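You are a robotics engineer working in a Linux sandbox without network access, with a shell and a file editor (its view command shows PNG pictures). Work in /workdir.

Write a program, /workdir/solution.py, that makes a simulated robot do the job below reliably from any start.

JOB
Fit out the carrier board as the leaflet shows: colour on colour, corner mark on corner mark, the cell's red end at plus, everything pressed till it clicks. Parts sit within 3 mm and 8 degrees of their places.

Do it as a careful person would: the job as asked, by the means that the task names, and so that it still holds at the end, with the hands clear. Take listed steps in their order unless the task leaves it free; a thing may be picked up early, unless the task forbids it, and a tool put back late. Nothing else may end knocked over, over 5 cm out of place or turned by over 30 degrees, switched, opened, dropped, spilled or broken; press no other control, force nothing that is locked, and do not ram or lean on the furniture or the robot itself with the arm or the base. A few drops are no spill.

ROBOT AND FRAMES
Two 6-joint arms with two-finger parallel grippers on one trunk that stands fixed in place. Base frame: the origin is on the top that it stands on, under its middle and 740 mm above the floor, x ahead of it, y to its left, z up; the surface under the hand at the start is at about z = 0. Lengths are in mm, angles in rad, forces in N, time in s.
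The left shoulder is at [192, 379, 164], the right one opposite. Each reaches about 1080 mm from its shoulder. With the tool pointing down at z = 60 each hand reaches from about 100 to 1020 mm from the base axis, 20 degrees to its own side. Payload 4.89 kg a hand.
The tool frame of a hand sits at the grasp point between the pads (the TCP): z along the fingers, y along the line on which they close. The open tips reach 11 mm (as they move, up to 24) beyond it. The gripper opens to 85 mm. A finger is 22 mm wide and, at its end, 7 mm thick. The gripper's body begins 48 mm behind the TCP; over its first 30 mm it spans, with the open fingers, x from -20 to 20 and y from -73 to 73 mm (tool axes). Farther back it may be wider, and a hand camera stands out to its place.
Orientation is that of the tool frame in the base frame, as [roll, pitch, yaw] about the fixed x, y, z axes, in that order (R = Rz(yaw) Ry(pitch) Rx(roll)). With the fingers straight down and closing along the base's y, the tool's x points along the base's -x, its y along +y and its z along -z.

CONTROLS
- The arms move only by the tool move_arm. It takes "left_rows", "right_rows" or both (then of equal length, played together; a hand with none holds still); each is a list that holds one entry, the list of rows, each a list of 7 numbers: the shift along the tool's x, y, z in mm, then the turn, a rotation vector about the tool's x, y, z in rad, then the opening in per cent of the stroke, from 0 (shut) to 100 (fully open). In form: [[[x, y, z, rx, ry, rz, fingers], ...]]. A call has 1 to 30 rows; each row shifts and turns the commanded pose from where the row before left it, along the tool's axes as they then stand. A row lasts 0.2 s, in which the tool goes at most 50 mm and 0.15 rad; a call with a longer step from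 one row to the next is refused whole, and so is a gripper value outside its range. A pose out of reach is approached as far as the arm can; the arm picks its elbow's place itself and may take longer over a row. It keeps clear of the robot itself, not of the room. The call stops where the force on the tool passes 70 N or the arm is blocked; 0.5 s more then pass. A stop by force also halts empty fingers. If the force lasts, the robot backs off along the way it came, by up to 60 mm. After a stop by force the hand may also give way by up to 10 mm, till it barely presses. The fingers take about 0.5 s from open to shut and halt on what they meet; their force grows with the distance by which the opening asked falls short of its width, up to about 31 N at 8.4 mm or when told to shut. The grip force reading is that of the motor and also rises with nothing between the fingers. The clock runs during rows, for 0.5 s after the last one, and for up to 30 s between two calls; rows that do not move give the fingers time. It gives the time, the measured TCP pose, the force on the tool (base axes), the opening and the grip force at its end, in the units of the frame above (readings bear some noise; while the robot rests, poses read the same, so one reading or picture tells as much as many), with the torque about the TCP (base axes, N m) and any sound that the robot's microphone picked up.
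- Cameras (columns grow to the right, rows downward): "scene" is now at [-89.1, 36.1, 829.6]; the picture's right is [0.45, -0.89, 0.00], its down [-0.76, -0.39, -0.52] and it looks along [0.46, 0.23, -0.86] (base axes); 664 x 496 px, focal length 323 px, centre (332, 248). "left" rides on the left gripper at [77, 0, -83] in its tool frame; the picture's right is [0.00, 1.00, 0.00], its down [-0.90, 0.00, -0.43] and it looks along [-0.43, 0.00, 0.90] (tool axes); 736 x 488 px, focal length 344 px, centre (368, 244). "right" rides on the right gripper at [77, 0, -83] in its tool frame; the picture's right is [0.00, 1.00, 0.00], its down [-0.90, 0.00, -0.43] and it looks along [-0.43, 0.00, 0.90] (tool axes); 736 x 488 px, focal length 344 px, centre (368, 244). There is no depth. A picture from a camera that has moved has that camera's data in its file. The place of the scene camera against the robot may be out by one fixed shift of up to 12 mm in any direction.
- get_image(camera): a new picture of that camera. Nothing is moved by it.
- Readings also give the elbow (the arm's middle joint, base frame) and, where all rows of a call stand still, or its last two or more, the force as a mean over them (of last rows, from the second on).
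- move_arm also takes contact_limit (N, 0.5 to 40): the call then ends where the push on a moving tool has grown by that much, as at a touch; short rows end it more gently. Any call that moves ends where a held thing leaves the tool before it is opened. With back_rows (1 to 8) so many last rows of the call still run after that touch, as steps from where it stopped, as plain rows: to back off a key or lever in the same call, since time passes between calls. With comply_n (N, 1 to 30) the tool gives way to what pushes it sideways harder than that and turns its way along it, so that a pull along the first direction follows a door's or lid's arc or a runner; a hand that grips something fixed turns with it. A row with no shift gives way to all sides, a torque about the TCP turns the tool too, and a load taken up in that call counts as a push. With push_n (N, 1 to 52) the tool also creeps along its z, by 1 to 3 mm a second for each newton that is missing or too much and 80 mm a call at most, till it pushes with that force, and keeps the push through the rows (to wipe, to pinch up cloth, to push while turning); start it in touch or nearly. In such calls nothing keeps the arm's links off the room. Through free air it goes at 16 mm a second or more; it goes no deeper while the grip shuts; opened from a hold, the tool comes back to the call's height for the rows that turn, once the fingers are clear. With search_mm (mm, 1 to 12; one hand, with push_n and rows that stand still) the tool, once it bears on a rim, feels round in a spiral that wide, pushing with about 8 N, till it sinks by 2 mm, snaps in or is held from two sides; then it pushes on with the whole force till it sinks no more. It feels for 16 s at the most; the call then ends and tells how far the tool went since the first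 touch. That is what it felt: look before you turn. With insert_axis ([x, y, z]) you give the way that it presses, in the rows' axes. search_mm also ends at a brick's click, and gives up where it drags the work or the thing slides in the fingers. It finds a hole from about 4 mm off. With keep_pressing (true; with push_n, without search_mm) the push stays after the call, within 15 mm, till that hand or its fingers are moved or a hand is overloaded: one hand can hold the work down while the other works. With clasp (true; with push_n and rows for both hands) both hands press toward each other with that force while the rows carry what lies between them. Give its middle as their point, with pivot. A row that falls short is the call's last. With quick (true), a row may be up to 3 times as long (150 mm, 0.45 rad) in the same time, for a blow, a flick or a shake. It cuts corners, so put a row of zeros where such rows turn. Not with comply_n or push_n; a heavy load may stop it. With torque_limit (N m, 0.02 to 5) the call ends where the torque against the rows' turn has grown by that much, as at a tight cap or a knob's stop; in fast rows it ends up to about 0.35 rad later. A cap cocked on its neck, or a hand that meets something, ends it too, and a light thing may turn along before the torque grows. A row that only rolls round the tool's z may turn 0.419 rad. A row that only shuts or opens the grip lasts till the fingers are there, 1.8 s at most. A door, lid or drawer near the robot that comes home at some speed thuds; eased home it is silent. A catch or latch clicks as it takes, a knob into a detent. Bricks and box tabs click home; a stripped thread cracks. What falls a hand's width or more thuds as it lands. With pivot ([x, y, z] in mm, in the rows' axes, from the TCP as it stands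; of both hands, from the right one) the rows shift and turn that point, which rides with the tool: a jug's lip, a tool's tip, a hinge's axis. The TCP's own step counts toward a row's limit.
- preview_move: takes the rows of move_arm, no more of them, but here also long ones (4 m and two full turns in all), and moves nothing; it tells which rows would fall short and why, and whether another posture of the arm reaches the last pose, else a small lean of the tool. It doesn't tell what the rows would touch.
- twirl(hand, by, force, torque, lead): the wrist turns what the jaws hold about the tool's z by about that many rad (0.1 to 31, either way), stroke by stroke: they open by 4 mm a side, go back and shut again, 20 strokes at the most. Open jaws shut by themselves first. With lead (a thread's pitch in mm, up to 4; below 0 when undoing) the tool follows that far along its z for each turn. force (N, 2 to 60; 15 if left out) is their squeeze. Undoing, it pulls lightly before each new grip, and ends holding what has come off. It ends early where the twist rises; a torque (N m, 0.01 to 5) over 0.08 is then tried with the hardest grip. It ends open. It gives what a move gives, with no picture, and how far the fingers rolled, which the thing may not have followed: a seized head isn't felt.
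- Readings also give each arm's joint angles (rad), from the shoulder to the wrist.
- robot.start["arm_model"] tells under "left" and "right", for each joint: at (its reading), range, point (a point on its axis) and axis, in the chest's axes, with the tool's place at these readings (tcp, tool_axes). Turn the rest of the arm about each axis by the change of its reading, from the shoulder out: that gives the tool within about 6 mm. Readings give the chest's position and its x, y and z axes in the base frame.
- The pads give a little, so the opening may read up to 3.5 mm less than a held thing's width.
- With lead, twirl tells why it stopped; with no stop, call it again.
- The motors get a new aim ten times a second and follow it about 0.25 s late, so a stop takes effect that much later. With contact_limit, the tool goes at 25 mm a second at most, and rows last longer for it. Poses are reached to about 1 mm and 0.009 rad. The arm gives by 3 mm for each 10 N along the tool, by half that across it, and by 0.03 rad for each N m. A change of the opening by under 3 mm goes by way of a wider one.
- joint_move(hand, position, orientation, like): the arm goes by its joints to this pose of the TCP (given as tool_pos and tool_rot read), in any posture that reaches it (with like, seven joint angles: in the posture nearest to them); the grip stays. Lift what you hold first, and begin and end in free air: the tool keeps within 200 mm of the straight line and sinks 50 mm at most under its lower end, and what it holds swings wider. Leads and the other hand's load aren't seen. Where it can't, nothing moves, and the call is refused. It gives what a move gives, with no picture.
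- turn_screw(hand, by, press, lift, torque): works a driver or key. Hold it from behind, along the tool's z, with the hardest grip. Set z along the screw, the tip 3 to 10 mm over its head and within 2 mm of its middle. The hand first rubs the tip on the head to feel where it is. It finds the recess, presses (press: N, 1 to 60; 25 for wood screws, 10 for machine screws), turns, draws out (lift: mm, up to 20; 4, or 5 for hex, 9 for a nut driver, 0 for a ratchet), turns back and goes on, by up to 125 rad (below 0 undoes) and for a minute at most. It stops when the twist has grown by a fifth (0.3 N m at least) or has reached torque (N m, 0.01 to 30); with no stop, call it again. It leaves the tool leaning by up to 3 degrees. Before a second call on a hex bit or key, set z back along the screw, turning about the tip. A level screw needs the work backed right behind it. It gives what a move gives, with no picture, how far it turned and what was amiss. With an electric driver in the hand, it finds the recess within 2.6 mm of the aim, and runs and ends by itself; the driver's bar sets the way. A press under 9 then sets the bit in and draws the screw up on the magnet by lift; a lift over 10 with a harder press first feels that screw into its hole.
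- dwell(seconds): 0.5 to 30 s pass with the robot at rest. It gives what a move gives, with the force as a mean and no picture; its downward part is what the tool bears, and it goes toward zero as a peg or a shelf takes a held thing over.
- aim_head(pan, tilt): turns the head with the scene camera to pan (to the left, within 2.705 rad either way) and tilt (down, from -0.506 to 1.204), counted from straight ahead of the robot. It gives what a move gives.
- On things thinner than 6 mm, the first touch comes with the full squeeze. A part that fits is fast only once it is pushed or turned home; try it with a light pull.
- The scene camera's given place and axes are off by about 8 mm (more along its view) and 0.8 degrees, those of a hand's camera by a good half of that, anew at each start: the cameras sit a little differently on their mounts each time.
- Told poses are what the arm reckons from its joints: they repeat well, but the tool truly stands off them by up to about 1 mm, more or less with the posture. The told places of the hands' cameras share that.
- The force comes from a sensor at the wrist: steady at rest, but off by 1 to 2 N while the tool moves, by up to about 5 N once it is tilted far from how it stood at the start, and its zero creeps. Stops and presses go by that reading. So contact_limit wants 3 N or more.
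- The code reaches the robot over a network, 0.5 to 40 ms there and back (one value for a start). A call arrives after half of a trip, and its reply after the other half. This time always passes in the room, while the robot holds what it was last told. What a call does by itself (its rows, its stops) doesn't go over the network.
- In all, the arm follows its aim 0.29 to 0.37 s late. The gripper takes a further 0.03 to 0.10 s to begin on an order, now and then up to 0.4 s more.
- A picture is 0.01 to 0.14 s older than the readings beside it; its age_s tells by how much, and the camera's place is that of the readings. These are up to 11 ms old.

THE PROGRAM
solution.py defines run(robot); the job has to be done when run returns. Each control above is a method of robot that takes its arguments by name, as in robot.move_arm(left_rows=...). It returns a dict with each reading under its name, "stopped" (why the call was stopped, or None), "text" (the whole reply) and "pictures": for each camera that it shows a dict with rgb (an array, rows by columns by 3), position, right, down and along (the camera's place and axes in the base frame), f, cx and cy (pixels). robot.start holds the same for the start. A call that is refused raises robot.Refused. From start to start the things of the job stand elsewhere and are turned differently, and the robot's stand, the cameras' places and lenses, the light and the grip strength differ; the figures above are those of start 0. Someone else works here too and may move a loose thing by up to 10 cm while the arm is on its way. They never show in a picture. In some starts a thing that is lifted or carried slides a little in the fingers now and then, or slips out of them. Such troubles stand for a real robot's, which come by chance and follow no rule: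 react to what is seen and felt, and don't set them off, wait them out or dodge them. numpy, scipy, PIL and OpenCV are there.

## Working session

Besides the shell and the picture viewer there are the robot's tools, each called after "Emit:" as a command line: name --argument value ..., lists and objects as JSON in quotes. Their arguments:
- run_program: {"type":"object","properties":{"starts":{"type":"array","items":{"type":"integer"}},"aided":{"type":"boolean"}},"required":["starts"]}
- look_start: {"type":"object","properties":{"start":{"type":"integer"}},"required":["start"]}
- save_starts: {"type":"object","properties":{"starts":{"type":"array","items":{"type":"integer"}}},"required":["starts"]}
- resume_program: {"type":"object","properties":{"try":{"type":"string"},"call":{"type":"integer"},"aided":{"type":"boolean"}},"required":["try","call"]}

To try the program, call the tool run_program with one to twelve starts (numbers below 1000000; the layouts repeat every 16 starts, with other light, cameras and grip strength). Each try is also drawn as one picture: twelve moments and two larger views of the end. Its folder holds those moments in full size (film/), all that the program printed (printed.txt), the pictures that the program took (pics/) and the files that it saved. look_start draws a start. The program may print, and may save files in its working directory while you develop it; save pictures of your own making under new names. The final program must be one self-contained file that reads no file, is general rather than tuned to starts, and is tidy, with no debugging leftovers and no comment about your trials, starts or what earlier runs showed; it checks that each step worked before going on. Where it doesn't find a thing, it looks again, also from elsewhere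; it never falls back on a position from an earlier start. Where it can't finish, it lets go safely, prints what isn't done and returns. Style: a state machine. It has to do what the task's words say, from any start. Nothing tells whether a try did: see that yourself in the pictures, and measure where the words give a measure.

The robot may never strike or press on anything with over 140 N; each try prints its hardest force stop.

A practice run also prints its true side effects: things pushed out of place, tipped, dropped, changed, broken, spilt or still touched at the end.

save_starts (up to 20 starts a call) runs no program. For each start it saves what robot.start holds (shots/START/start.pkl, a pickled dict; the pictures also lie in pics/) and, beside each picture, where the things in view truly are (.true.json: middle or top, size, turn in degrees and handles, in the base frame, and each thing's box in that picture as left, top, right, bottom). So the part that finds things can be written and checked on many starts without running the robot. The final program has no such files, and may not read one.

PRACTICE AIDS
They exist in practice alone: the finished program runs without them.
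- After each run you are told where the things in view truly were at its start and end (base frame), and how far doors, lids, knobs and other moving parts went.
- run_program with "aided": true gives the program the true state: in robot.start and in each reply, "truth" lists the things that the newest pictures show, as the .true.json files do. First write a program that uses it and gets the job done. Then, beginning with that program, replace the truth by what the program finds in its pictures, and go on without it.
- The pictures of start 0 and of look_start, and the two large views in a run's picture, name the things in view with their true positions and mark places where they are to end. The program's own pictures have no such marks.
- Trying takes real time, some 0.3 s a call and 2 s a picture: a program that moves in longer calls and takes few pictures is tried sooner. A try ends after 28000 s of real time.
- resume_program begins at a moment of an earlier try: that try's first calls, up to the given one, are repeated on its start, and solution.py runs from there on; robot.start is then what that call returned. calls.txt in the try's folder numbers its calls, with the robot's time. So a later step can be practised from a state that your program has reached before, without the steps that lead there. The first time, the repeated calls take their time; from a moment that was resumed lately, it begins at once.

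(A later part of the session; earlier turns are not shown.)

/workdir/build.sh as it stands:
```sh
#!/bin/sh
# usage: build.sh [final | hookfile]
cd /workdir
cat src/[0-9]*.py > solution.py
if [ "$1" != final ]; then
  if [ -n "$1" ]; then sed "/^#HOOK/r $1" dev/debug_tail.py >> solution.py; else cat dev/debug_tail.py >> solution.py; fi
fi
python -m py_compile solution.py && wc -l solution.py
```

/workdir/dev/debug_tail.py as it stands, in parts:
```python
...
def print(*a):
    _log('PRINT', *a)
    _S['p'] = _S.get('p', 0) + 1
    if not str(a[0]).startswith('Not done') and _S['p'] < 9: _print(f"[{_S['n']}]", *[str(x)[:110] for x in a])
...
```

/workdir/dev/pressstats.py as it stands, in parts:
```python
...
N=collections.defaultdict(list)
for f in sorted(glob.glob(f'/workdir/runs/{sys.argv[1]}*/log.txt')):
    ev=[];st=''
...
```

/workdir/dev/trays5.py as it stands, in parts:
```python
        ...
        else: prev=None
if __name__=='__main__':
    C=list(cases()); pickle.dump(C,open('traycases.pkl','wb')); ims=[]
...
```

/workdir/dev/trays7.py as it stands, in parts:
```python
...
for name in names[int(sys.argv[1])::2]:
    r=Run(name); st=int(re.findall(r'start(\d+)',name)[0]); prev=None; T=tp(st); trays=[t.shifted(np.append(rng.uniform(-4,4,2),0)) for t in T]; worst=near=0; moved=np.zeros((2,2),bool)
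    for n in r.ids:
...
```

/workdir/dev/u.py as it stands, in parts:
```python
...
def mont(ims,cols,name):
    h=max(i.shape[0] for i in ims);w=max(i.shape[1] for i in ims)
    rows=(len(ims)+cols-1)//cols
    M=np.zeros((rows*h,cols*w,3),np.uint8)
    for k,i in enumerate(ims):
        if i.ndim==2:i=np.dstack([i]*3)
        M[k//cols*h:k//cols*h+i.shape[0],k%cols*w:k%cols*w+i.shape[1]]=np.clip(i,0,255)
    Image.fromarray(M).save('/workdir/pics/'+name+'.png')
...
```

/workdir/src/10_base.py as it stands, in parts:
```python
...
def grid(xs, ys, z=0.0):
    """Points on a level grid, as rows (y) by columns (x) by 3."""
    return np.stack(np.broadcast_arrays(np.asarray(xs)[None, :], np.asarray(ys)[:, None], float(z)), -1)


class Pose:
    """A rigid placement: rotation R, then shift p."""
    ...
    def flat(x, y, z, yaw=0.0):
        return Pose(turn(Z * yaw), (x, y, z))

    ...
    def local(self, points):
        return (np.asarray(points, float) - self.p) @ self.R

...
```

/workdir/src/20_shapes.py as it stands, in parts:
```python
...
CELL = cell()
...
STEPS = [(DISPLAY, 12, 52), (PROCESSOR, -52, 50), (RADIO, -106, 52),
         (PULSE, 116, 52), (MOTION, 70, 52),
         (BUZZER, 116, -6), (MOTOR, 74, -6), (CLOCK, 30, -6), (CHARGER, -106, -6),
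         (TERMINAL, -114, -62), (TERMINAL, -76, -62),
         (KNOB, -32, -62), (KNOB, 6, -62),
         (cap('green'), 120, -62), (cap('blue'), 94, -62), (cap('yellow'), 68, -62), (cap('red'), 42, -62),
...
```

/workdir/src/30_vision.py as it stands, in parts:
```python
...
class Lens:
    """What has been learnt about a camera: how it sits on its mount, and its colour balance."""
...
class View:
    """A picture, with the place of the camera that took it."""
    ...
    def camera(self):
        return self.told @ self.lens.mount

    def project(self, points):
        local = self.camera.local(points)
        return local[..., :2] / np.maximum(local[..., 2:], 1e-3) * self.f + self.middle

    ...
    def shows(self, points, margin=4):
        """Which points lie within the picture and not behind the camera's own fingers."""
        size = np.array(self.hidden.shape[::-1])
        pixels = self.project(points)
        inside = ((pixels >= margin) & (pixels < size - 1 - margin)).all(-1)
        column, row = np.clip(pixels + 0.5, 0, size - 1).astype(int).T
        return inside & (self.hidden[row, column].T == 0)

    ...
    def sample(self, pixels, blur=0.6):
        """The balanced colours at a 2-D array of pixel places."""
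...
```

Emit:
run_program --starts '[204,205,206,207,208,209,210,211,212,213,214,215]'

```text
start 204: the program ran to its end; ended at 1115 s after 645 calls; force stops 0; side effects: none; picture: runs/039_start204/film.png
truly, at the start (base frame, mm): green carrier board middle [311.0, -87.0, 18.0], turned 164.0 degrees; teal radio module middle [515.0, -123.0, 7.0], turned 26.0 degrees; black processor module middle [288.0, 111.0, 10.0], turned -100.0 degrees; blue display module middle [587.0, 276.0, 7.0], turned 30.0 degrees; purple motion sensor module middle [169.0, 113.0, 6.0], turned 158.0 degrees; red pulse sensor module middle [307.0, 403.0, 6.0], turned 0.0 degrees; white charging module middle [170.0, 207.0, 7.0], turned -38.0 degrees; yellow clock module middle [404.0, 80.0, 7.0], turned 51.0 degrees; orange vibration module middle [198.0, 346.0, 7.0], turned 53.0 degrees; grey buzzer module middle [334.0, 304.0, 14.0], turned 154.0 degrees; green terminal block middle [525.0, -212.0, 10.0], turned 46.0 degrees; green terminal block middle [444.0, -341.0, 14.0], turned 49.0 degrees; knurled silver knob middle [365.0, -279.0, 12.0], turned -164.0 degrees; knurled silver knob middle [220.0, -425.0, 8.0], turned 171.0 degrees; blue button cap middle [483.0, -281.0, 9.0], turned 52.0 degrees; blue lithium cell middle [385.0, -354.0, 11.0], turned -23.0 degrees
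truly, at the end (base frame, mm): green carrier board middle [311.0, -87.0, 18.0], turned 164.0 degrees; teal radio module middle [399.0, -165.0, 25.0], turned 164.0 degrees; black processor module middle [347.0, -149.0, 25.0], turned 164.0 degrees; blue display module middle [285.0, -134.0, 25.0], turned 164.0 degrees; purple motion sensor module middle [229.0, -118.0, 24.0], turned 163.0 degrees; red pulse sensor module middle [185.0, -105.0, 25.0], turned 164.0 degrees; white charging module middle [414.0, -110.0, 25.0], turned 164.0 degrees; yellow clock module middle [283.0, -73.0, 25.0], turned 164.0 degrees; orange vibration module middle [241.0, -60.0, 25.0], turned 163.0 degrees; grey buzzer module middle [201.0, -49.0, 28.0], turned 164.0 degrees; green terminal block middle [437.0, -58.0, 29.0], turned -16.0 degrees; green terminal block middle [401.0, -48.0, 29.0], turned 164.0 degrees; knurled silver knob middle [322.0, -25.0, 33.0], turned -129.0 degrees; knurled silver knob middle [358.0, -36.0, 33.0], turned -116.0 degrees; yellow button cap middle [262.0, -8.0, 28.0], turned -25.0 degrees; blue button cap middle [237.0, -1.0, 28.0], turned 67.0 degrees

start 205: the program ran to its end; ended at 991 s after 597 calls; force stops 0; side effects: none; picture: runs/039_start205/film.png
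truly, at the start (base frame, mm): green carrier board middle [312.0, 77.0, 18.0], turned -176.0 degrees; teal radio module middle [485.0, 280.0, 11.0], turned -65.0 degrees; black processor module middle [652.0, 316.0, 7.0], turned -4.0 degrees; blue display module middle [157.0, 248.0, 7.0], turned -129.0 degrees; purple motion sensor module middle [355.0, 258.0, 10.0], turned 142.0 degrees; red pulse sensor module middle [372.0, 412.0, 10.0], turned -120.0 degrees; white charging module middle [508.0, 161.0, 7.0], turned -155.0 degrees; orange vibration module middle [415.0, 311.0, 11.0], turned 85.0 degrees; grey buzzer module middle [529.0, 217.0, 10.0], turned -126.0 degrees; green terminal block middle [213.0, -261.0, 10.0], turned -6.0 degrees; green terminal block middle [406.0, -378.0, 14.0], turned -154.0 degrees; knurled silver knob middle [276.0, -90.0, 8.0], turned 124.0 degrees; knurled silver knob middle [423.0, -194.0, 12.0], turned -12.0 degrees; yellow button cap middle [507.0, -14.0, 5.0], turned -59.0 degrees; blue button cap middle [478.0, -176.0, 9.0], turned -83.0 degrees; green button cap middle [498.0, -100.0, 5.0], turned 96.0 degrees
truly, at the end (base frame, mm): green carrier board middle [312.0, 77.0, 18.0], turned -176.0 degrees; teal radio module middle [421.0, 33.0, 25.0], turned -175.0 degrees; black processor module middle [367.0, 31.0, 25.0], turned -176.0 degrees; blue display module middle [304.0, 24.0, 25.0], turned -176.0 degrees; purple motion sensor module middle [246.0, 20.0, 24.0], turned -175.0 degrees; red pulse sensor module middle [200.0, 17.0, 25.0], turned -176.0 degrees; white charging module middle [417.0, 90.0, 25.0], turned -176.0 degrees; yellow clock module middle [282.0, 81.0, 25.0], turned -176.0 degrees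; orange vibration module middle [238.0, 78.0, 25.0], turned -176.0 degrees; grey buzzer module middle [196.0, 75.0, 28.0], turned -175.0 degrees; green terminal block middle [383.0, 144.0, 29.0], turned 4.0 degrees; green terminal block middle [421.0, 147.0, 29.0], turned -176.0 degrees; knurled silver knob middle [339.0, 141.0, 33.0], turned 148.0 degrees; knurled silver knob middle [301.0, 138.0, 33.0], turned 27.0 degrees; blue lithium cell middle [349.0, 86.0, 29.0], turned -176.0 degrees; module tray middle [370.0, 330.0, 6.0], turned -90.0 degrees
The radio slipped out of the fingers.

start 206: the program ran to its end; ended at 1271 s after 698 calls; force stops 0; side effects: none; picture: runs/039_start206/film.png
truly, at the start (base frame, mm): green carrier board middle [287.0, 20.0, 18.0], turned -89.0 degrees; teal radio module middle [367.0, 429.0, 11.0], turned 174.0 degrees; black processor module middle [149.0, 140.0, 7.0], turned 5.0 degrees; blue display module middle [287.0, 391.0, 11.0], turned 52.0 degrees; purple motion sensor module middle [262.0, 241.0, 10.0], turned -118.0 degrees; red pulse sensor module middle [463.0, 264.0, 6.0], turned -51.0 degrees; yellow clock module middle [471.0, 400.0, 7.0], turned -69.0 degrees; orange vibration module middle [90.0, 204.0, 7.0], turned 98.0 degrees; grey buzzer module middle [82.0, 130.0, 10.0], turned 166.0 degrees; green terminal block middle [117.0, -144.0, 10.0], turned 161.0 degrees; knurled silver knob middle [128.0, -49.0, 8.0], turned 132.0 degrees; knurled silver knob middle [390.0, -283.0, 12.0], turned 85.0 degrees; blue lithium cell middle [347.0, -335.0, 11.0], turned 75.0 degrees; test board leaflet middle [542.0, -42.0, 133.0], turned -88.0 degrees
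truly, at the end (base frame, mm): green carrier board middle [287.0, 20.0, 18.0], turned -89.0 degrees; teal radio module middle [337.0, 127.0, 25.0], turned -89.0 degrees; black processor module middle [336.0, 73.0, 25.0], turned -89.0 degrees; blue display module middle [340.0, 9.0, 25.0], turned -89.0 degrees; purple motion sensor module middle [341.0, -49.0, 24.0], turned -88.0 degrees; red pulse sensor module middle [341.0, -95.0, 25.0], turned -89.0 degrees; white charging module middle [279.0, 126.0, 25.0], turned -88.0 degrees; yellow clock module middle [282.0, -10.0, 25.0], turned -89.0 degrees; orange vibration module middle [283.0, -54.0, 25.0], turned -89.0 degrees; grey buzzer module middle [283.0, -96.0, 28.0], turned -89.0 degrees; green terminal block middle [223.0, 133.0, 29.0], turned 91.0 degrees; green terminal block middle [224.0, 95.0, 29.0], turned 91.0 degrees; knurled silver knob middle [224.0, 51.0, 33.0], turned 154.0 degrees; knurled silver knob middle [225.0, 13.0, 33.0], turned 121.0 degrees; red button cap middle [226.0, -23.0, 28.0], turned -123.0 degrees; yellow button cap middle [227.0, -49.0, 28.0], turned 47.0 degrees
The display slipped out of the fingers.
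pick: the fingers closed to 17.2 mm on a part of 22 mm

start 207: the program ran to its end; ended at 976 s after 605 calls; force stops 0; side effects: none; picture: runs/039_start207/film.png
truly, at the start (base frame, mm): green carrier board middle [380.0, -20.0, 18.0], turned -90.0 degrees; teal radio module middle [283.0, 266.0, 11.0], turned -134.0 degrees; black processor module middle [426.0, 358.0, 11.0], turned -78.0 degrees; blue display module middle [163.0, 204.0, 7.0], turned 10.0 degrees; purple motion sensor module middle [254.0, 134.0, 6.0], turned 32.0 degrees; red pulse sensor module middle [516.0, 96.0, 6.0], turned 151.0 degrees; white charging module middle [319.0, 417.0, 8.0], turned -127.0 degrees; yellow clock module middle [169.0, 367.0, 7.0], turned -84.0 degrees; orange vibration module middle [538.0, 315.0, 7.0], turned 95.0 degrees; grey buzzer module middle [404.0, 202.0, 14.0], turned 55.0 degrees; green terminal block middle [399.0, -391.0, 14.0], turned -13.0 degrees; green terminal block middle [198.0, -109.0, 10.0], turned 9.0 degrees; knurled silver knob middle [516.0, -166.0, 8.0], turned -172.0 degrees; knurled silver knob middle [344.0, -212.0, 12.0], turned 0.0 degrees; red button cap middle [433.0, -497.0, 5.0], turned -61.0 degrees; blue button cap middle [504.0, -73.0, 5.0], turned 46.0 degrees
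truly, at the end (base frame, mm): green carrier board middle [380.0, -20.0, 18.0], turned -90.0 degrees; teal radio module middle [432.0, 86.0, 25.0], turned -90.0 degrees; black processor module middle [430.0, 32.0, 25.0], turned -90.0 degrees; blue display module middle [432.0, -32.0, 25.0], turned -90.0 degrees; purple motion sensor module middle [432.0, -90.0, 24.0], turned -90.0 degrees; red pulse sensor module middle [432.0, -136.0, 25.0], turned -91.0 degrees; white charging module middle [374.0, 86.0, 25.0], turned -89.0 degrees; yellow clock module middle [374.0, -50.0, 25.0], turned -90.0 degrees; orange vibration module middle [374.0, -94.0, 25.0], turned -90.0 degrees; grey buzzer module middle [374.0, -136.0, 29.0], turned -91.0 degrees; green terminal block middle [318.0, 56.0, 29.0], turned 90.0 degrees; green terminal block middle [318.0, 94.0, 29.0], turned 90.0 degrees; knurled silver knob middle [318.0, 12.0, 33.0], turned -144.0 degrees; knurled silver knob middle [318.0, -26.0, 33.0], turned 28.0 degrees; yellow button cap middle [318.0, -88.0, 28.0], turned 38.0 degrees; blue button cap middle [318.0, -114.0, 28.0], turned 31.0 degrees
pick: the fingers closed to 25.1 mm on a part of 30 mm

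start 208: the program ran to its end; ended at 964 s after 607 calls; force stops 0; side effects: none; picture: runs/039_start208/film.png
truly, at the start (base frame, mm): green carrier board middle [502.0, 318.0, 18.0], turned -135.0 degrees; teal radio module middle [423.0, 443.0, 7.0], turned -24.0 degrees; black processor module middle [780.0, 579.0, 11.0], turned 92.0 degrees; blue display module middle [819.0, 710.0, 7.0], turned -167.0 degrees; purple motion sensor module middle [476.0, 678.0, 6.0], turned -157.0 degrees; red pulse sensor module middle [935.0, 406.0, 6.0], turned -153.0 degrees; white charging module middle [644.0, 591.0, 11.0], turned 45.0 degrees; yellow clock module middle [891.0, 351.0, 7.0], turned 5.0 degrees; orange vibration module middle [729.0, 654.0, 11.0], turned -25.0 degrees; grey buzzer module middle [446.0, 541.0, 10.0], turned -162.0 degrees; green terminal block middle [187.0, -59.0, 10.0], turned -123.0 degrees; green terminal block middle [314.0, 41.0, 14.0], turned -71.0 degrees; knurled silver knob middle [23.0, 180.0, 8.0], turned 44.0 degrees; knurled silver knob middle [273.0, -29.0, 12.0], turned 26.0 degrees; red button cap middle [570.0, 199.0, 5.0], turned -73.0 degrees; yellow button cap middle [294.0, 400.0, 5.0], turned -179.0 degrees
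truly, at the end (base frame, mm): green carrier board middle [502.0, 318.0, 18.0], turned -135.0 degrees; teal radio module middle [614.0, 356.0, 25.0], turned -135.0 degrees; black processor module middle [574.0, 320.0, 25.0], turned -135.0 degrees; blue display module middle [531.0, 273.0, 25.0], turned -135.0 degrees; purple motion sensor module middle [489.0, 232.0, 24.0], turned -134.0 degrees; red pulse sensor module middle [457.0, 200.0, 25.0], turned -135.0 degrees; white charging module middle [573.0, 397.0, 25.0], turned -135.0 degrees; yellow clock module middle [477.0, 301.0, 25.0], turned -135.0 degrees; orange vibration module middle [446.0, 270.0, 25.0], turned -134.0 degrees; grey buzzer module middle [416.0, 241.0, 28.0], turned -136.0 degrees; green terminal block middle [539.0, 443.0, 29.0], turned 45.0 degrees; green terminal block middle [512.0, 416.0, 29.0], turned 45.0 degrees; knurled silver knob middle [481.0, 385.0, 33.0], turned -36.0 degrees; knurled silver knob middle [454.0, 358.0, 33.0], turned 34.0 degrees; red button cap middle [429.0, 333.0, 28.0], turned -15.0 degrees; yellow button cap middle [410.0, 314.0, 28.0], turned 168.0 degrees
The cell slipped out of the fingers.

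start 209: the program ran to its end; ended at 1006 s after 591 calls; force stops 0; side effects: none; picture: runs/039_start209/film.png
truly, at the start (base frame, mm): green carrier board middle [382.0, -59.0, 18.0], turned -89.0 degrees; teal radio module middle [575.0, 209.0, 7.0], turned -133.0 degrees; black processor module middle [221.0, 81.0, 7.0], turned -75.0 degrees; blue display module middle [372.0, 422.0, 7.0], turned -111.0 degrees; purple motion sensor module middle [303.0, 300.0, 10.0], turned -124.0 degrees; red pulse sensor module middle [516.0, -64.0, 6.0], turned 74.0 degrees; white charging module middle [202.0, 10.0, 7.0], turned -62.0 degrees; yellow clock module middle [155.0, 210.0, 7.0], turned 116.0 degrees; orange vibration module middle [205.0, 287.0, 7.0], turned 75.0 degrees; grey buzzer module middle [333.0, 145.0, 14.0], turned 36.0 degrees; green terminal block middle [348.0, -312.0, 14.0], turned 15.0 degrees; green terminal block middle [263.0, -441.0, 14.0], turned 132.0 degrees; knurled silver knob middle [322.0, -468.0, 12.0], turned 122.0 degrees; knurled silver knob middle [429.0, -363.0, 12.0], turned 142.0 degrees; yellow button cap middle [483.0, -341.0, 9.0], turned 23.0 degrees; blue button cap middle [514.0, -205.0, 5.0], turned 163.0 degrees
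truly, at the end (base frame, mm): green carrier board middle [382.0, -59.0, 18.0], turned -89.0 degrees; teal radio module middle [432.0, 48.0, 25.0], turned -89.0 degrees; black processor module middle [431.0, -6.0, 25.0], turned -89.0 degrees; blue display module middle [434.0, -70.0, 25.0], turned -89.0 degrees; purple motion sensor module middle [435.0, -128.0, 24.0], turned -89.0 degrees; red pulse sensor module middle [436.0, -174.0, 25.0], turned -89.0 degrees; white charging module middle [374.0, 47.0, 25.0], turned -89.0 degrees; yellow clock module middle [377.0, -89.0, 25.0], turned -89.0 degrees; orange vibration module middle [377.0, -133.0, 25.0], turned -89.0 degrees; grey buzzer module middle [378.0, -175.0, 28.0], turned -89.0 degrees; green terminal block middle [319.0, 16.0, 29.0], turned 91.0 degrees; green terminal block middle [318.0, 54.0, 29.0], turned -89.0 degrees; knurled silver knob middle [319.0, -28.0, 33.0], turned -164.0 degrees; knurled silver knob middle [320.0, -66.0, 33.0], turned -175.0 degrees; red button cap middle [321.0, -102.0, 28.0], turned -15.0 degrees; yellow button cap middle [321.0, -128.0, 28.0], turned 59.0 degrees
choose_grasp: the fingers cannot get at the processor

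start 210: the program ran to its end; ended at 1102 s after 658 calls; force stops 0; side effects: none; picture: runs/039_start210/film.png
truly, at the start (base frame, mm): green carrier board middle [380.0, -66.0, 18.0], turned -98.0 degrees; teal radio module middle [296.0, 293.0, 11.0], turned -177.0 degrees; black processor module middle [278.0, 425.0, 7.0], turned 33.0 degrees; blue display module middle [162.0, 142.0, 7.0], turned 30.0 degrees; purple motion sensor module middle [196.0, -84.0, 6.0], turned -60.0 degrees; red pulse sensor module middle [586.0, 305.0, 6.0], turned -64.0 degrees; white charging module middle [233.0, 7.0, 7.0], turned 75.0 degrees; yellow clock module middle [266.0, 164.0, 11.0], turned 86.0 degrees; orange vibration module middle [85.0, 274.0, 7.0], turned 107.0 degrees; grey buzzer module middle [399.0, 183.0, 14.0], turned -58.0 degrees; green terminal block middle [327.0, -266.0, 14.0], turned 47.0 degrees; knurled silver knob middle [395.0, -268.0, 12.0], turned 144.0 degrees; blue lithium cell middle [486.0, -279.0, 11.0], turned 68.0 degrees; test board leaflet middle [655.0, -122.0, 133.0], turned -91.0 degrees; knob tray middle [370.0, -370.0, 6.0], turned -90.0 degrees; module tray middle [370.0, 230.0, 6.0], turned -90.0 degrees
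truly, at the end (base frame, mm): green carrier board middle [380.0, -66.0, 18.0], turned -98.0 degrees; teal radio module middle [446.0, 32.0, 25.0], turned -97.0 degrees; black processor module middle [437.0, -22.0, 25.0], turned -98.0 degrees; blue display module middle [430.0, -85.0, 25.0], turned -98.0 degrees; purple motion sensor module middle [422.0, -143.0, 24.0], turned -97.0 degrees; red pulse sensor module middle [416.0, -188.0, 25.0], turned -98.0 degrees; white charging module middle [389.0, 39.0, 25.0], turned -98.0 degrees; yellow clock module middle [371.0, -95.0, 25.0], turned -98.0 degrees; orange vibration module middle [364.0, -139.0, 25.0], turned -98.0 degrees; grey buzzer module middle [359.0, -181.0, 28.0], turned -98.0 degrees; green terminal block middle [334.0, 55.0, 29.0], turned -98.0 degrees; green terminal block middle [329.0, 17.0, 29.0], turned 82.0 degrees; knurled silver knob middle [318.0, -64.0, 33.0], turned 177.0 degrees; knurled silver knob middle [323.0, -26.0, 33.0], turned -95.0 degrees; blue lithium cell middle [379.0, -28.0, 29.0], turned -98.0 degrees; knob tray middle [370.0, -370.0, 6.0], turned -90.0 degrees
The display slipped out of the fingers.
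insert: the left arm does not get down to the socket

start 211: the program ran to its end; ended at 1163 s after 628 calls; force stops 0; side effects: none; picture: runs/039_start211/film.png
truly, at the start (base frame, mm): green carrier board middle [316.0, 529.0, 18.0], turned -144.0 degrees; teal radio module middle [230.0, 798.0, 10.0], turned -11.0 degrees; black processor module middle [274.0, 739.0, 11.0], turned 102.0 degrees; blue display module middle [390.0, 815.0, 11.0], turned 150.0 degrees; purple motion sensor module middle [99.0, 816.0, 6.0], turned 151.0 degrees; red pulse sensor module middle [461.0, 872.0, 10.0], turned 84.0 degrees; white charging module middle [333.0, 1036.0, 7.0], turned -37.0 degrees; yellow clock module middle [484.0, 944.0, 10.0], turned 89.0 degrees; orange vibration module middle [408.0, 1008.0, 7.0], turned -79.0 degrees; grey buzzer module middle [325.0, 883.0, 14.0], turned 30.0 degrees; green terminal block middle [497.0, 228.0, 14.0], turned -115.0 degrees; green terminal block middle [520.0, 281.0, 10.0], turned 97.0 degrees; knurled silver knob middle [123.0, 172.0, 8.0], turned -141.0 degrees; knurled silver knob middle [346.0, 145.0, 12.0], turned 165.0 degrees; red button cap middle [534.0, 403.0, 5.0], turned 17.0 degrees; blue button cap middle [490.0, 162.0, 9.0], turned -73.0 degrees
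truly, at the end (base frame, mm): green carrier board middle [316.0, 529.0, 18.0], turned -144.0 degrees; teal radio module middle [432.0, 550.0, 25.0], turned -144.0 degrees; black processor module middle [387.0, 520.0, 25.0], turned -143.0 degrees; blue display module middle [337.0, 480.0, 25.0], turned -144.0 degrees; purple motion sensor module middle [290.0, 446.0, 24.0], turned -144.0 degrees; white charging module middle [398.0, 596.0, 25.0], turned -144.0 degrees; yellow clock module middle [288.0, 516.0, 25.0], turned -145.0 degrees; orange vibration module middle [253.0, 490.0, 25.0], turned -144.0 degrees; grey buzzer module middle [219.0, 465.0, 28.0], turned -145.0 degrees; green terminal block middle [371.0, 646.0, 29.0], turned 36.0 degrees; green terminal block middle [340.0, 624.0, 29.0], turned -144.0 degrees; knurled silver knob middle [305.0, 598.0, 33.0], turned -32.0 degrees; knurled silver knob middle [274.0, 575.0, 33.0], turned -107.0 degrees; red button cap middle [245.0, 554.0, 28.0], turned -167.0 degrees; yellow button cap middle [225.0, 539.0, 28.0], turned 62.0 degrees; blue button cap middle [204.0, 523.0, 28.0], turned 138.0 degrees

start 212: the program ran to its end; ended at 961 s after 610 calls; force stops 0; side effects: none; picture: runs/039_start212/film.png
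truly, at the start (base frame, mm): green carrier board middle [380.0, 27.0, 18.0], turned -94.0 degrees; teal radio module middle [525.0, 201.0, 7.0], turned 150.0 degrees; black processor module middle [305.0, 297.0, 11.0], turned -147.0 degrees; blue display module middle [170.0, 151.0, 7.0], turned 74.0 degrees; purple motion sensor module middle [413.0, 425.0, 10.0], turned 114.0 degrees; red pulse sensor module middle [556.0, 347.0, 6.0], turned 9.0 degrees; white charging module middle [482.0, 271.0, 11.0], turned 149.0 degrees; yellow clock module middle [646.0, 357.0, 7.0], turned 19.0 degrees; orange vibration module middle [212.0, 247.0, 7.0], turned -113.0 degrees; grey buzzer module middle [232.0, 197.0, 10.0], turned 11.0 degrees; green terminal block middle [167.0, -159.0, 10.0], turned 48.0 degrees; green terminal block middle [212.0, -83.0, 10.0], turned -112.0 degrees; knurled silver knob middle [178.0, -6.0, 8.0], turned 141.0 degrees; blue button cap middle [510.0, 96.0, 5.0], turned -13.0 degrees; blue lithium cell middle [423.0, -188.0, 11.0], turned 103.0 degrees; test board leaflet middle [663.0, 9.0, 133.0], turned -91.0 degrees
truly, at the end (base frame, mm): green carrier board middle [380.0, 27.0, 18.0], turned -94.0 degrees; teal radio module middle [439.0, 129.0, 25.0], turned -94.0 degrees; black processor module middle [433.0, 75.0, 25.0], turned -93.0 degrees; blue display module middle [431.0, 11.0, 25.0], turned -94.0 degrees; purple motion sensor module middle [427.0, -46.0, 24.0], turned -93.0 degrees; red pulse sensor module middle [425.0, -92.0, 25.0], turned -94.0 degrees; white charging module middle [381.0, 133.0, 25.0], turned -93.0 degrees; yellow clock module middle [372.0, -3.0, 25.0], turned -93.0 degrees; orange vibration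 module middle [369.0, -47.0, 25.0], turned -94.0 degrees; grey buzzer module middle [367.0, -89.0, 28.0], turned -94.0 degrees; green terminal block middle [325.0, 144.0, 29.0], turned 87.0 degrees; green terminal block middle [323.0, 106.0, 29.0], turned -94.0 degrees; knurled silver knob middle [318.0, 24.0, 33.0], turned 138.0 degrees; knurled silver knob middle [320.0, 62.0, 33.0], turned 164.0 degrees; red button cap middle [315.0, -12.0, 28.0], turned 65.0 degrees; yellow button cap middle [314.0, -37.0, 28.0], turned -143.0 degrees
The pulse sensor slipped out of the fingers.
pick: the fingers closed to 21.2 mm on a part of 26 mm

start 213: the program ran to its end; ended at 1039 s after 611 calls; force stops 0; side effects: none; picture: runs/039_start213/film.png
truly, at the start (base frame, mm): green carrier board middle [369.0, -57.0, 18.0], turned -93.0 degrees; teal radio module middle [574.0, 153.0, 7.0], turned 60.0 degrees; black processor module middle [268.0, 268.0, 11.0], turned -15.0 degrees; blue display module middle [300.0, 417.0, 7.0], turned -37.0 degrees; purple motion sensor module middle [457.0, 269.0, 10.0], turned -97.0 degrees; red pulse sensor module middle [463.0, 387.0, 6.0], turned -146.0 degrees; white charging module middle [201.0, 0.0, 7.0], turned -27.0 degrees; yellow clock module middle [559.0, 369.0, 7.0], turned 89.0 degrees; orange vibration module middle [224.0, 364.0, 8.0], turned 67.0 degrees; grey buzzer module middle [391.0, 290.0, 14.0], turned -49.0 degrees; green terminal block middle [461.0, -317.0, 14.0], turned -101.0 degrees; green terminal block middle [374.0, -382.0, 14.0], turned 61.0 degrees; knurled silver knob middle [181.0, -346.0, 8.0], turned 130.0 degrees; knurled silver knob middle [499.0, -97.0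, 8.0], turned -171.0 degrees; red button cap middle [377.0, -524.0, 5.0], turned -54.0 degrees; yellow button cap middle [354.0, -316.0, 9.0], turned -15.0 degrees
truly, at the end (base frame, mm): green carrier board middle [369.0, -57.0, 18.0], turned -93.0 degrees; teal radio module middle [427.0, 46.0, 25.0], turned -93.0 degrees; black processor module middle [422.0, -8.0, 25.0], turned -93.0 degrees; blue display module middle [421.0, -72.0, 25.0], turned -93.0 degrees; purple motion sensor module middle [418.0, -130.0, 24.0], turned -93.0 degrees; red pulse sensor module middle [415.0, -176.0, 25.0], turned -93.0 degrees; white charging module middle [369.0, 49.0, 25.0], turned -93.0 degrees; yellow clock module middle [362.0, -87.0, 25.0], turned -93.0 degrees; orange vibration module middle [359.0, -131.0, 25.0], turned -94.0 degrees; grey buzzer module middle [357.0, -173.0, 28.0], turned -93.0 degrees; green terminal block middle [311.0, 22.0, 29.0], turned -93.0 degrees; green terminal block middle [314.0, 60.0, 29.0], turned 87.0 degrees; knurled silver knob middle [307.0, -60.0, 33.0], turned 160.0 degrees; knurled silver knob middle [309.0, -22.0, 33.0], turned -145.0 degrees; yellow button cap middle [304.0, -122.0, 28.0], turned 21.0 degrees; blue button cap middle [302.0, -148.0, 28.0], turned 91.0 degrees
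The cell slipped out of the fingers.

start 214: the program ran to its end; ended at 1063 s after 643 calls; force stops 0; side effects: none; picture: runs/039_start214/film.png
truly, at the start (base frame, mm): green carrier board middle [352.0, 21.0, 18.0], turned 95.0 degrees; teal radio module middle [212.0, 211.0, 7.0], turned -160.0 degrees; black processor module middle [411.0, 250.0, 11.0], turned -102.0 degrees; blue display module middle [217.0, 473.0, 7.0], turned -40.0 degrees; purple motion sensor module middle [331.0, 250.0, 10.0], turned 55.0 degrees; red pulse sensor module middle [523.0, 353.0, 8.0], turned 100.0 degrees; white charging module middle [291.0, 489.0, 7.0], turned -118.0 degrees; yellow clock module middle [419.0, 427.0, 11.0], turned 37.0 degrees; orange vibration module middle [213.0, 281.0, 7.0], turned -165.0 degrees; grey buzzer module middle [506.0, 119.0, 10.0], turned 2.0 degrees; green terminal block middle [322.0, -325.0, 14.0], turned 82.0 degrees; green terminal block middle [385.0, -206.0, 14.0], turned 142.0 degrees; knurled silver knob middle [529.0, -255.0, 8.0], turned -173.0 degrees; knurled silver knob middle [357.0, -364.0, 12.0], turned 93.0 degrees; red button cap middle [517.0, -97.0, 5.0], turned 147.0 degrees; yellow button cap middle [243.0, -320.0, 9.0], turned 115.0 degrees
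truly, at the end (base frame, mm): green carrier board middle [352.0, 21.0, 18.0], turned 95.0 degrees; teal radio module middle [309.0, -89.0, 25.0], turned 95.0 degrees; black processor module middle [307.0, -35.0, 25.0], turned 95.0 degrees; blue display module middle [299.0, 29.0, 25.0], turned 95.0 degrees; purple motion sensor module middle [295.0, 86.0, 24.0], turned 95.0 degrees; red pulse sensor module middle [291.0, 132.0, 25.0], turned 94.0 degrees; white charging module middle [367.0, -84.0, 25.0], turned 95.0 degrees; yellow clock module middle [356.0, 51.0, 25.0], turned 95.0 degrees; orange vibration module middle [352.0, 95.0, 25.0], turned 94.0 degrees; grey buzzer module middle [349.0, 137.0, 28.0], turned 95.0 degrees; green terminal block middle [423.0, -88.0, 29.0], turned 95.0 degrees; green terminal block middle [420.0, -50.0, 29.0], turned 95.0 degrees; knurled silver knob middle [413.0, 32.0, 33.0], turned -143.0 degrees; knurled silver knob middle [416.0, -6.0, 33.0], turned 141.0 degrees; yellow button cap middle [408.0, 94.0, 28.0], turned -102.0 degrees; blue button cap middle [406.0, 120.0, 28.0], turned 166.0 degrees
The buzzer slipped out of the fingers.

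start 215: the program ran to its end; ended at 1049 s after 613 calls; force stops 0; side effects: none; picture: runs/039_start215/film.png
truly, at the start (base frame, mm): green carrier board middle [300.0, 87.0, 18.0], turned 178.0 degrees; teal radio module middle [347.0, 469.0, 8.0], turned 48.0 degrees; blue display module middle [327.0, 322.0, 11.0], turned -14.0 degrees; purple motion sensor module middle [448.0, 331.0, 10.0], turned -38.0 degrees; white charging module middle [306.0, 392.0, 11.0], turned -112.0 degrees; yellow clock module middle [568.0, 350.0, 7.0], turned -4.0 degrees; orange vibration module middle [413.0, 215.0, 11.0], turned 90.0 degrees; grey buzzer module middle [519.0, 200.0, 10.0], turned -47.0 degrees; green terminal block middle [244.0, -176.0, 14.0], turned 148.0 degrees; green terminal block middle [489.0, -106.0, 10.0], turned -34.0 degrees; knurled silver knob middle [178.0, -70.0, 8.0], turned -12.0 degrees; knurled silver knob middle [444.0, -348.0, 12.0], turned 33.0 degrees; blue lithium cell middle [448.0, -221.0, 11.0], turned 11.0 degrees; test board leaflet middle [653.0, 34.0, 133.0], turned -88.0 degrees; module tray middle [370.0, 330.0, 6.0], turned -90.0 degrees; knob tray middle [370.0, -270.0, 6.0], turned -90.0 degrees
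truly, at the end (base frame, mm): green carrier board middle [300.0, 87.0, 18.0], turned 178.0 degrees; teal radio module middle [404.0, 31.0, 25.0], turned 179.0 degrees; black processor module middle [350.0, 35.0, 25.0], turned 178.0 degrees; blue display module middle [286.0, 35.0, 25.0], turned 178.0 degrees; purple motion sensor module middle [228.0, 37.0, 24.0], turned 178.0 degrees; red pulse sensor module middle [182.0, 40.0, 25.0], turned 177.0 degrees; white charging module middle [406.0, 89.0, 25.0], turned 178.0 degrees; yellow clock module middle [270.0, 94.0, 25.0], turned 178.0 degrees; orange vibration module middle [226.0, 96.0, 25.0], turned 180.0 degrees; grey buzzer module middle [184.0, 97.0, 28.0], turned 178.0 degrees; knurled silver knob middle [334.0, 148.0, 33.0], turned -3.0 degrees; knurled silver knob middle [296.0, 149.0, 33.0], turned 91.0 degrees; red button cap middle [260.0, 151.0, 28.0], turned -97.0 degrees; blue lithium cell middle [338.0, 91.0, 29.0], turned 177.0 degrees; module tray middle [370.0, 330.0, 6.0], turned -90.0 degrees
pick: the fingers closed to 16.6 mm on a part of 22 mm
```

```bash
cd /workdir/runs/039_start208; ls film | tr '\n' ' '; ls pics | tail -6 | tr '\n' ' '; ls | tr '\n' ' '; tail -4 calls.txt | cut -c1-200; python -c "
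from PIL import Image;import glob
for f in sorted(glob.glob('film/*.png'))[-3:]+['film.png']: print(f,Image.open(f).size)"; grep -c snap calls.txt
```

```text
00_0s.png 01_41s.png 02_69s.png 03_139s.png 04_175s.png 05_246s.png 06_304s.png 07_424s.png 08_525s.png 09_722s.png 10_847s.png 11_964s.png 640_left.json 640_left.png 646_left.json 646_left.png 654_left.json 654_left.png calls.txt film film.png pics printed.txt solution.py 604 959.0 s preview_move
605 962.0 s move_arm
606 962.1 s preview_move
607 963.5 s move_arm
film/09_722s.png (640, 400)
film/10_847s.png (640, 400)
film/11_964s.png (640, 400)
film.png (1280, 1000)
0
```

View /workdir/runs/039_start208/film.png

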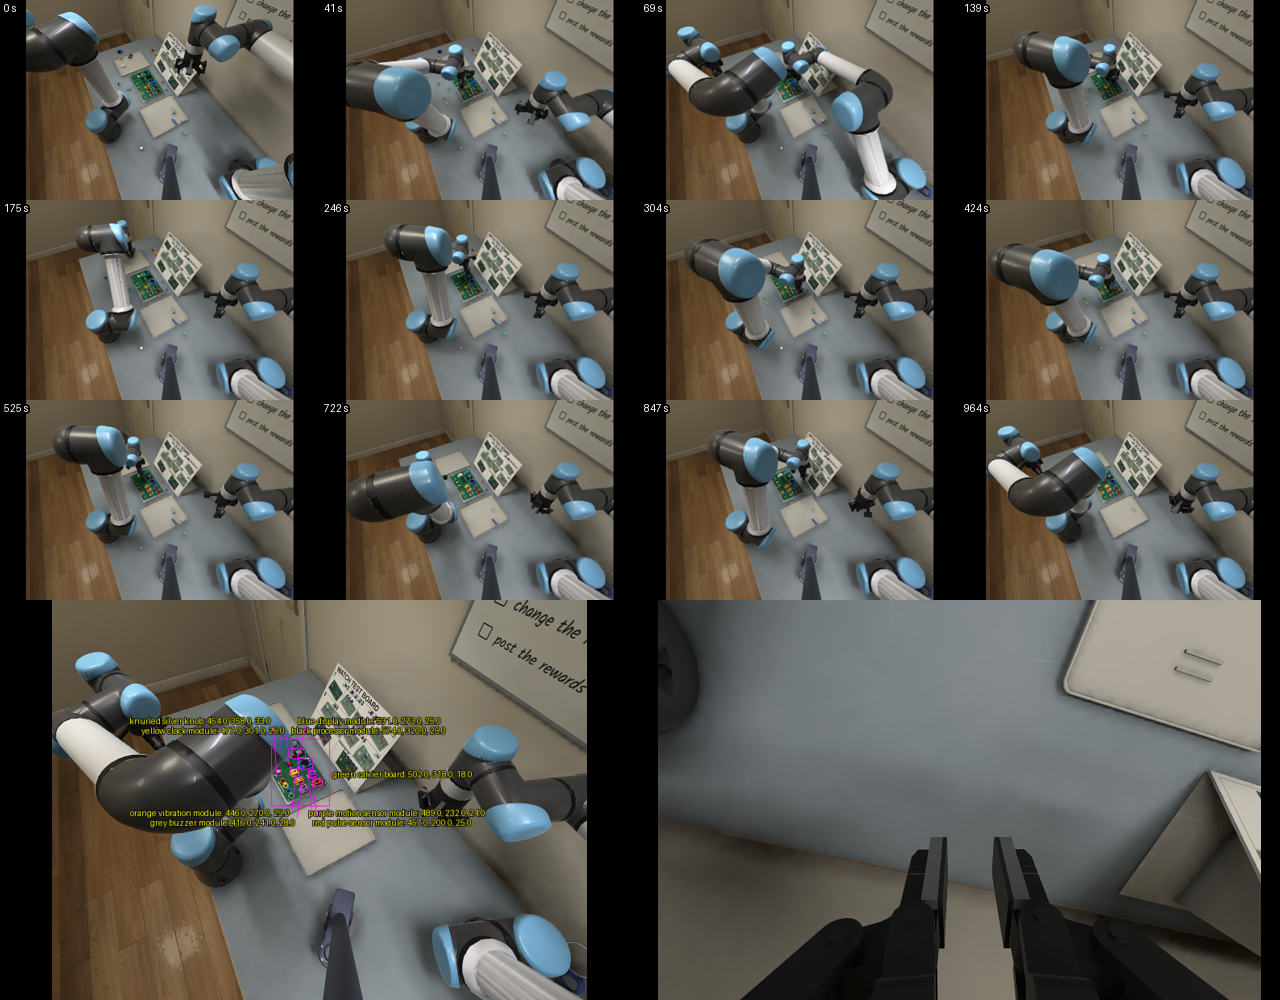

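```bash
cd /workdir/dev && cat > lastpics.py <<'E'
exec(open('lib.py').read())
ims=[]
for d in sorted(glob.glob(f'/workdir/runs/{sys.argv[1]}*')):
    fs=sorted(glob.glob(d+'/pics/*.png'),key=lambda f:int(os.path.basename(f).split('_')[0]))
    print(d[-8:],len(fs),os.path.basename(fs[-1]),end='; ')
    im=cv2.imread(fs[-1])[:,:,::-1].copy()[:400,60:676]; im=cv2.resize(im,None,fx=.85,fy=.85,interpolation=cv2.INTER_AREA); cv2.putText(im,d[-3:],(5,22),0,.8,(255,255,0),2); ims.append(im)
mont(ims,3,'a')
E
python lastpics.py 039
```

```text
start204 127 692_right.png; start205 121 643_right.png; start206 135 746_right.png; start207 125 651_right.png; start208 122 654_left.png; start209 124 637_right.png; start210 135 705_right.png; start211 128 676_left.png; start212 124 654_right.png; start213 122 657_right.png; start214 132 690_right.png; start215 125 656_right.png; 
```

View /workdir/pics/a.png

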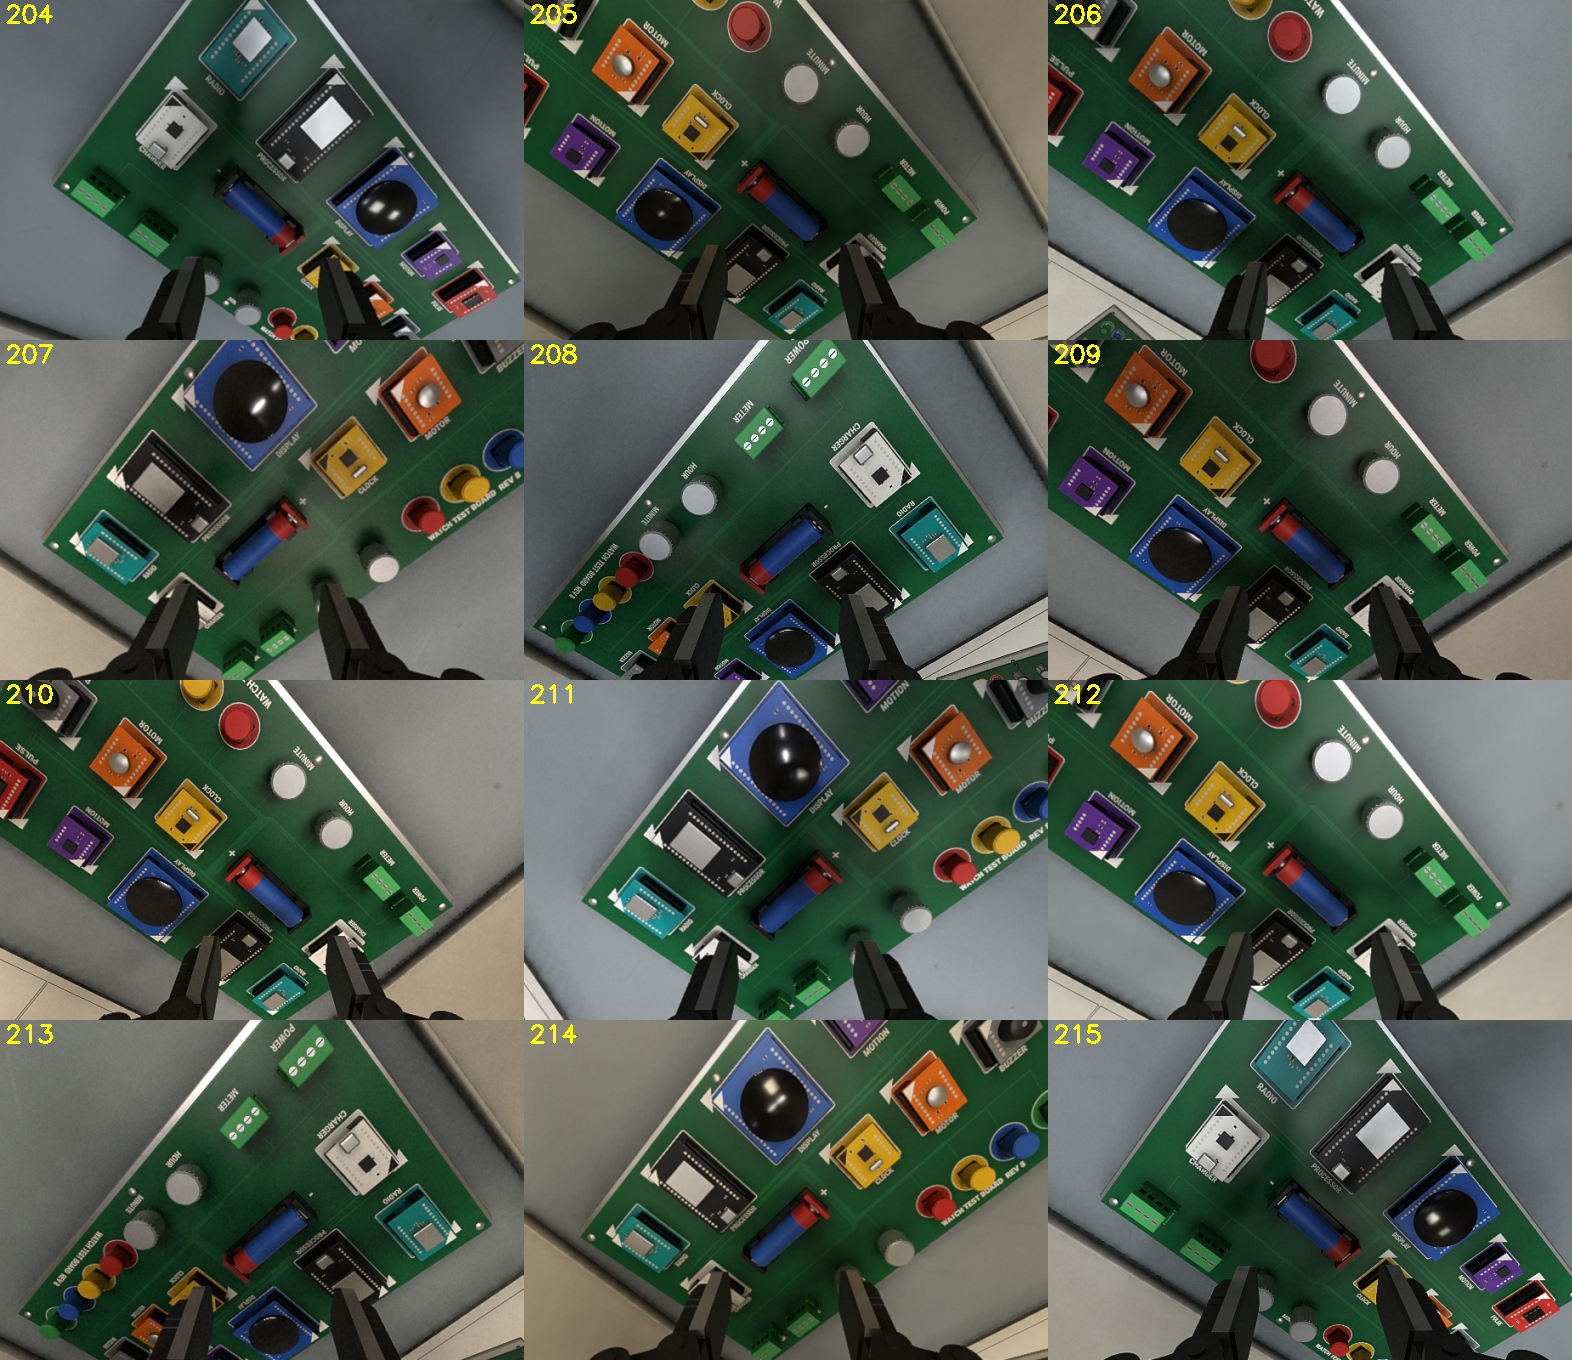

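```bash
cd /workdir/dev && cat > capsrow.py <<'E'
exec(open('lib.py').read())
import json,re
B={0:(502,318,-135),1:(382,-59,-89),2:(380,-66,-98),3:(316,529,-144),4:(380,27,-94),5:(369,-57,-93),6:(352,21,95),7:(300,87,178),8:(381,-57,-93),9:(371,132,-89),10:(377,-124,180),11:(380,30,-90),12:(311,-87,164),13:(312,77,-176),14:(287,20,-89),15:(380,-20,-90)}
def load(f):
    j=json.load(open(f[:-4]+'.json')); j['rgb']=cv2.imread(f)[:,:,::-1]; return View(j,Lens())
if __name__=='__main__':
  ims=[]
  for d in sorted(glob.glob(f'/workdir/runs/{sys.argv[1]}*')):
    st=int(re.findall(r'start(\d+)',d)[0]); x,y,a=B[st%16]; b=Pose.flat(x,y,18,np.radians(a))
    fs=sorted(glob.glob(d+'/pics/*.png'),key=lambda f:-int(os.path.basename(f).split('_')[0]))
    pts=b([(x,-62,10) for x in (36,42,68,94,120,126)])
    v=max((load(f) for f in fs[:16]),key=lambda v:v.shows(pts,8).sum()+((v.project(pts)[:,1]<275).all()))
    plane=b(grid(np.arange(22,140,.25),np.arange(-40,-84,-.25),10))
    im=np.clip(v.sample(v.project(plane),.3)*1.3,0,255).astype(np.uint8); cv2.putText(im,str(st),(5,22),0,.8,(255,255,0),2); ims.append(im)
  if len(sys.argv)>2:
   for st in (208,213,215):
    d=glob.glob(f'/workdir/runs/039_start{st}')[0]; x,y,a=B[st%16]; b=Pose.flat(x,y,18,np.radians(a))
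    v=load(sorted(glob.glob(d+'/pics/*.png'),key=lambda f:-int(os.path.basename(f).split('_')[0]))[0])
    plane=b(grid(np.arange(0,472)/6-135,-45-np.arange(0,176)/6,16)); ims.append(np.clip(v.sample(v.project(plane),.3)*1.5,0,255).astype(np.uint8))
  mont(ims,3,'a')
E
python capsrow.py 039 t
```

```text
(no output)
```

View /workdir/pics/a.png

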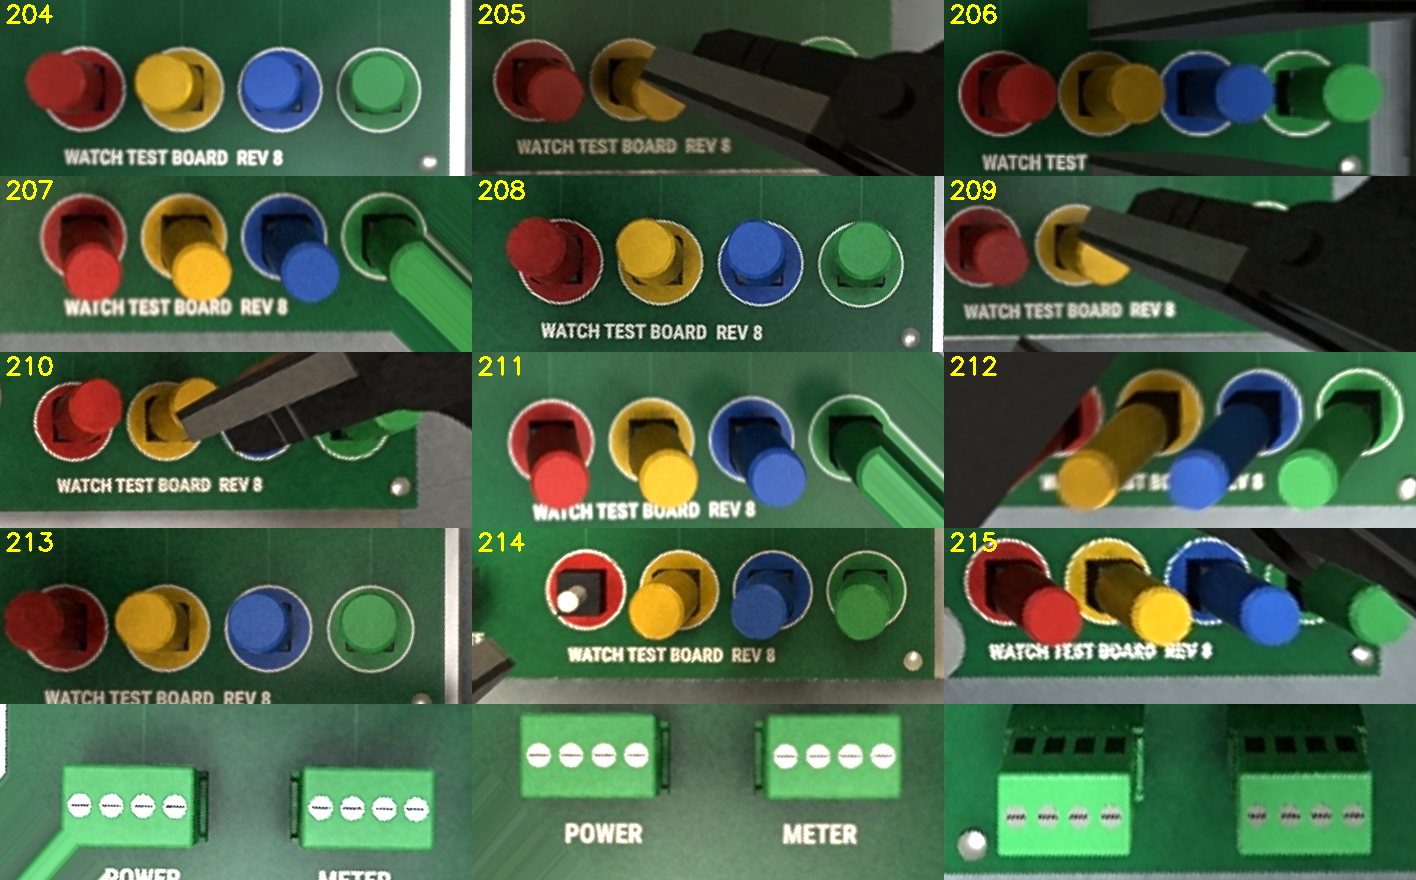

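```bash
cd /workdir/dev && cat > capsrow2.py <<'E'
from capsrow import *
ims=[]
for d in sorted(glob.glob(f'/workdir/runs/{sys.argv[1]}*')):
    st=int(re.findall(r'start(\d+)',d)[0]); x,y,a=B[st%16]; b=Pose.flat(x,y,18,np.radians(a))
    if len(sys.argv)>2 and str(st) not in sys.argv[2:]: continue
    fs=sorted(glob.glob(d+'/pics/*.png'),key=lambda f:-int(os.path.basename(f).split('_')[0]))
    vs=[load(f) for f in fs[:45]]
    for k,x,y in STEPS[13:]:
        c=b((x,y,14)); r=32 if k is CELL else 16
        v=next(v for v in vs if (lambda u:25<u[0]<711 and 22<u[1]<262)(v.project(c)) and 50<v.camera.local(c)[2]<260)
        im=np.clip(v.sample(v.project(b(grid(x+np.linspace(-r,r,110),y-np.linspace(-r,r,110),10))),.3)*1.3,0,255).astype(np.uint8); cv2.putText(im,str(st),(2,12),0,.45,(255,255,0),1); ims.append(im)
mont(ims,10,'a')
E
python capsrow2.py 039 205 209 210 214; cd ..; ./build.sh
```

```text
2255 solution.py
```

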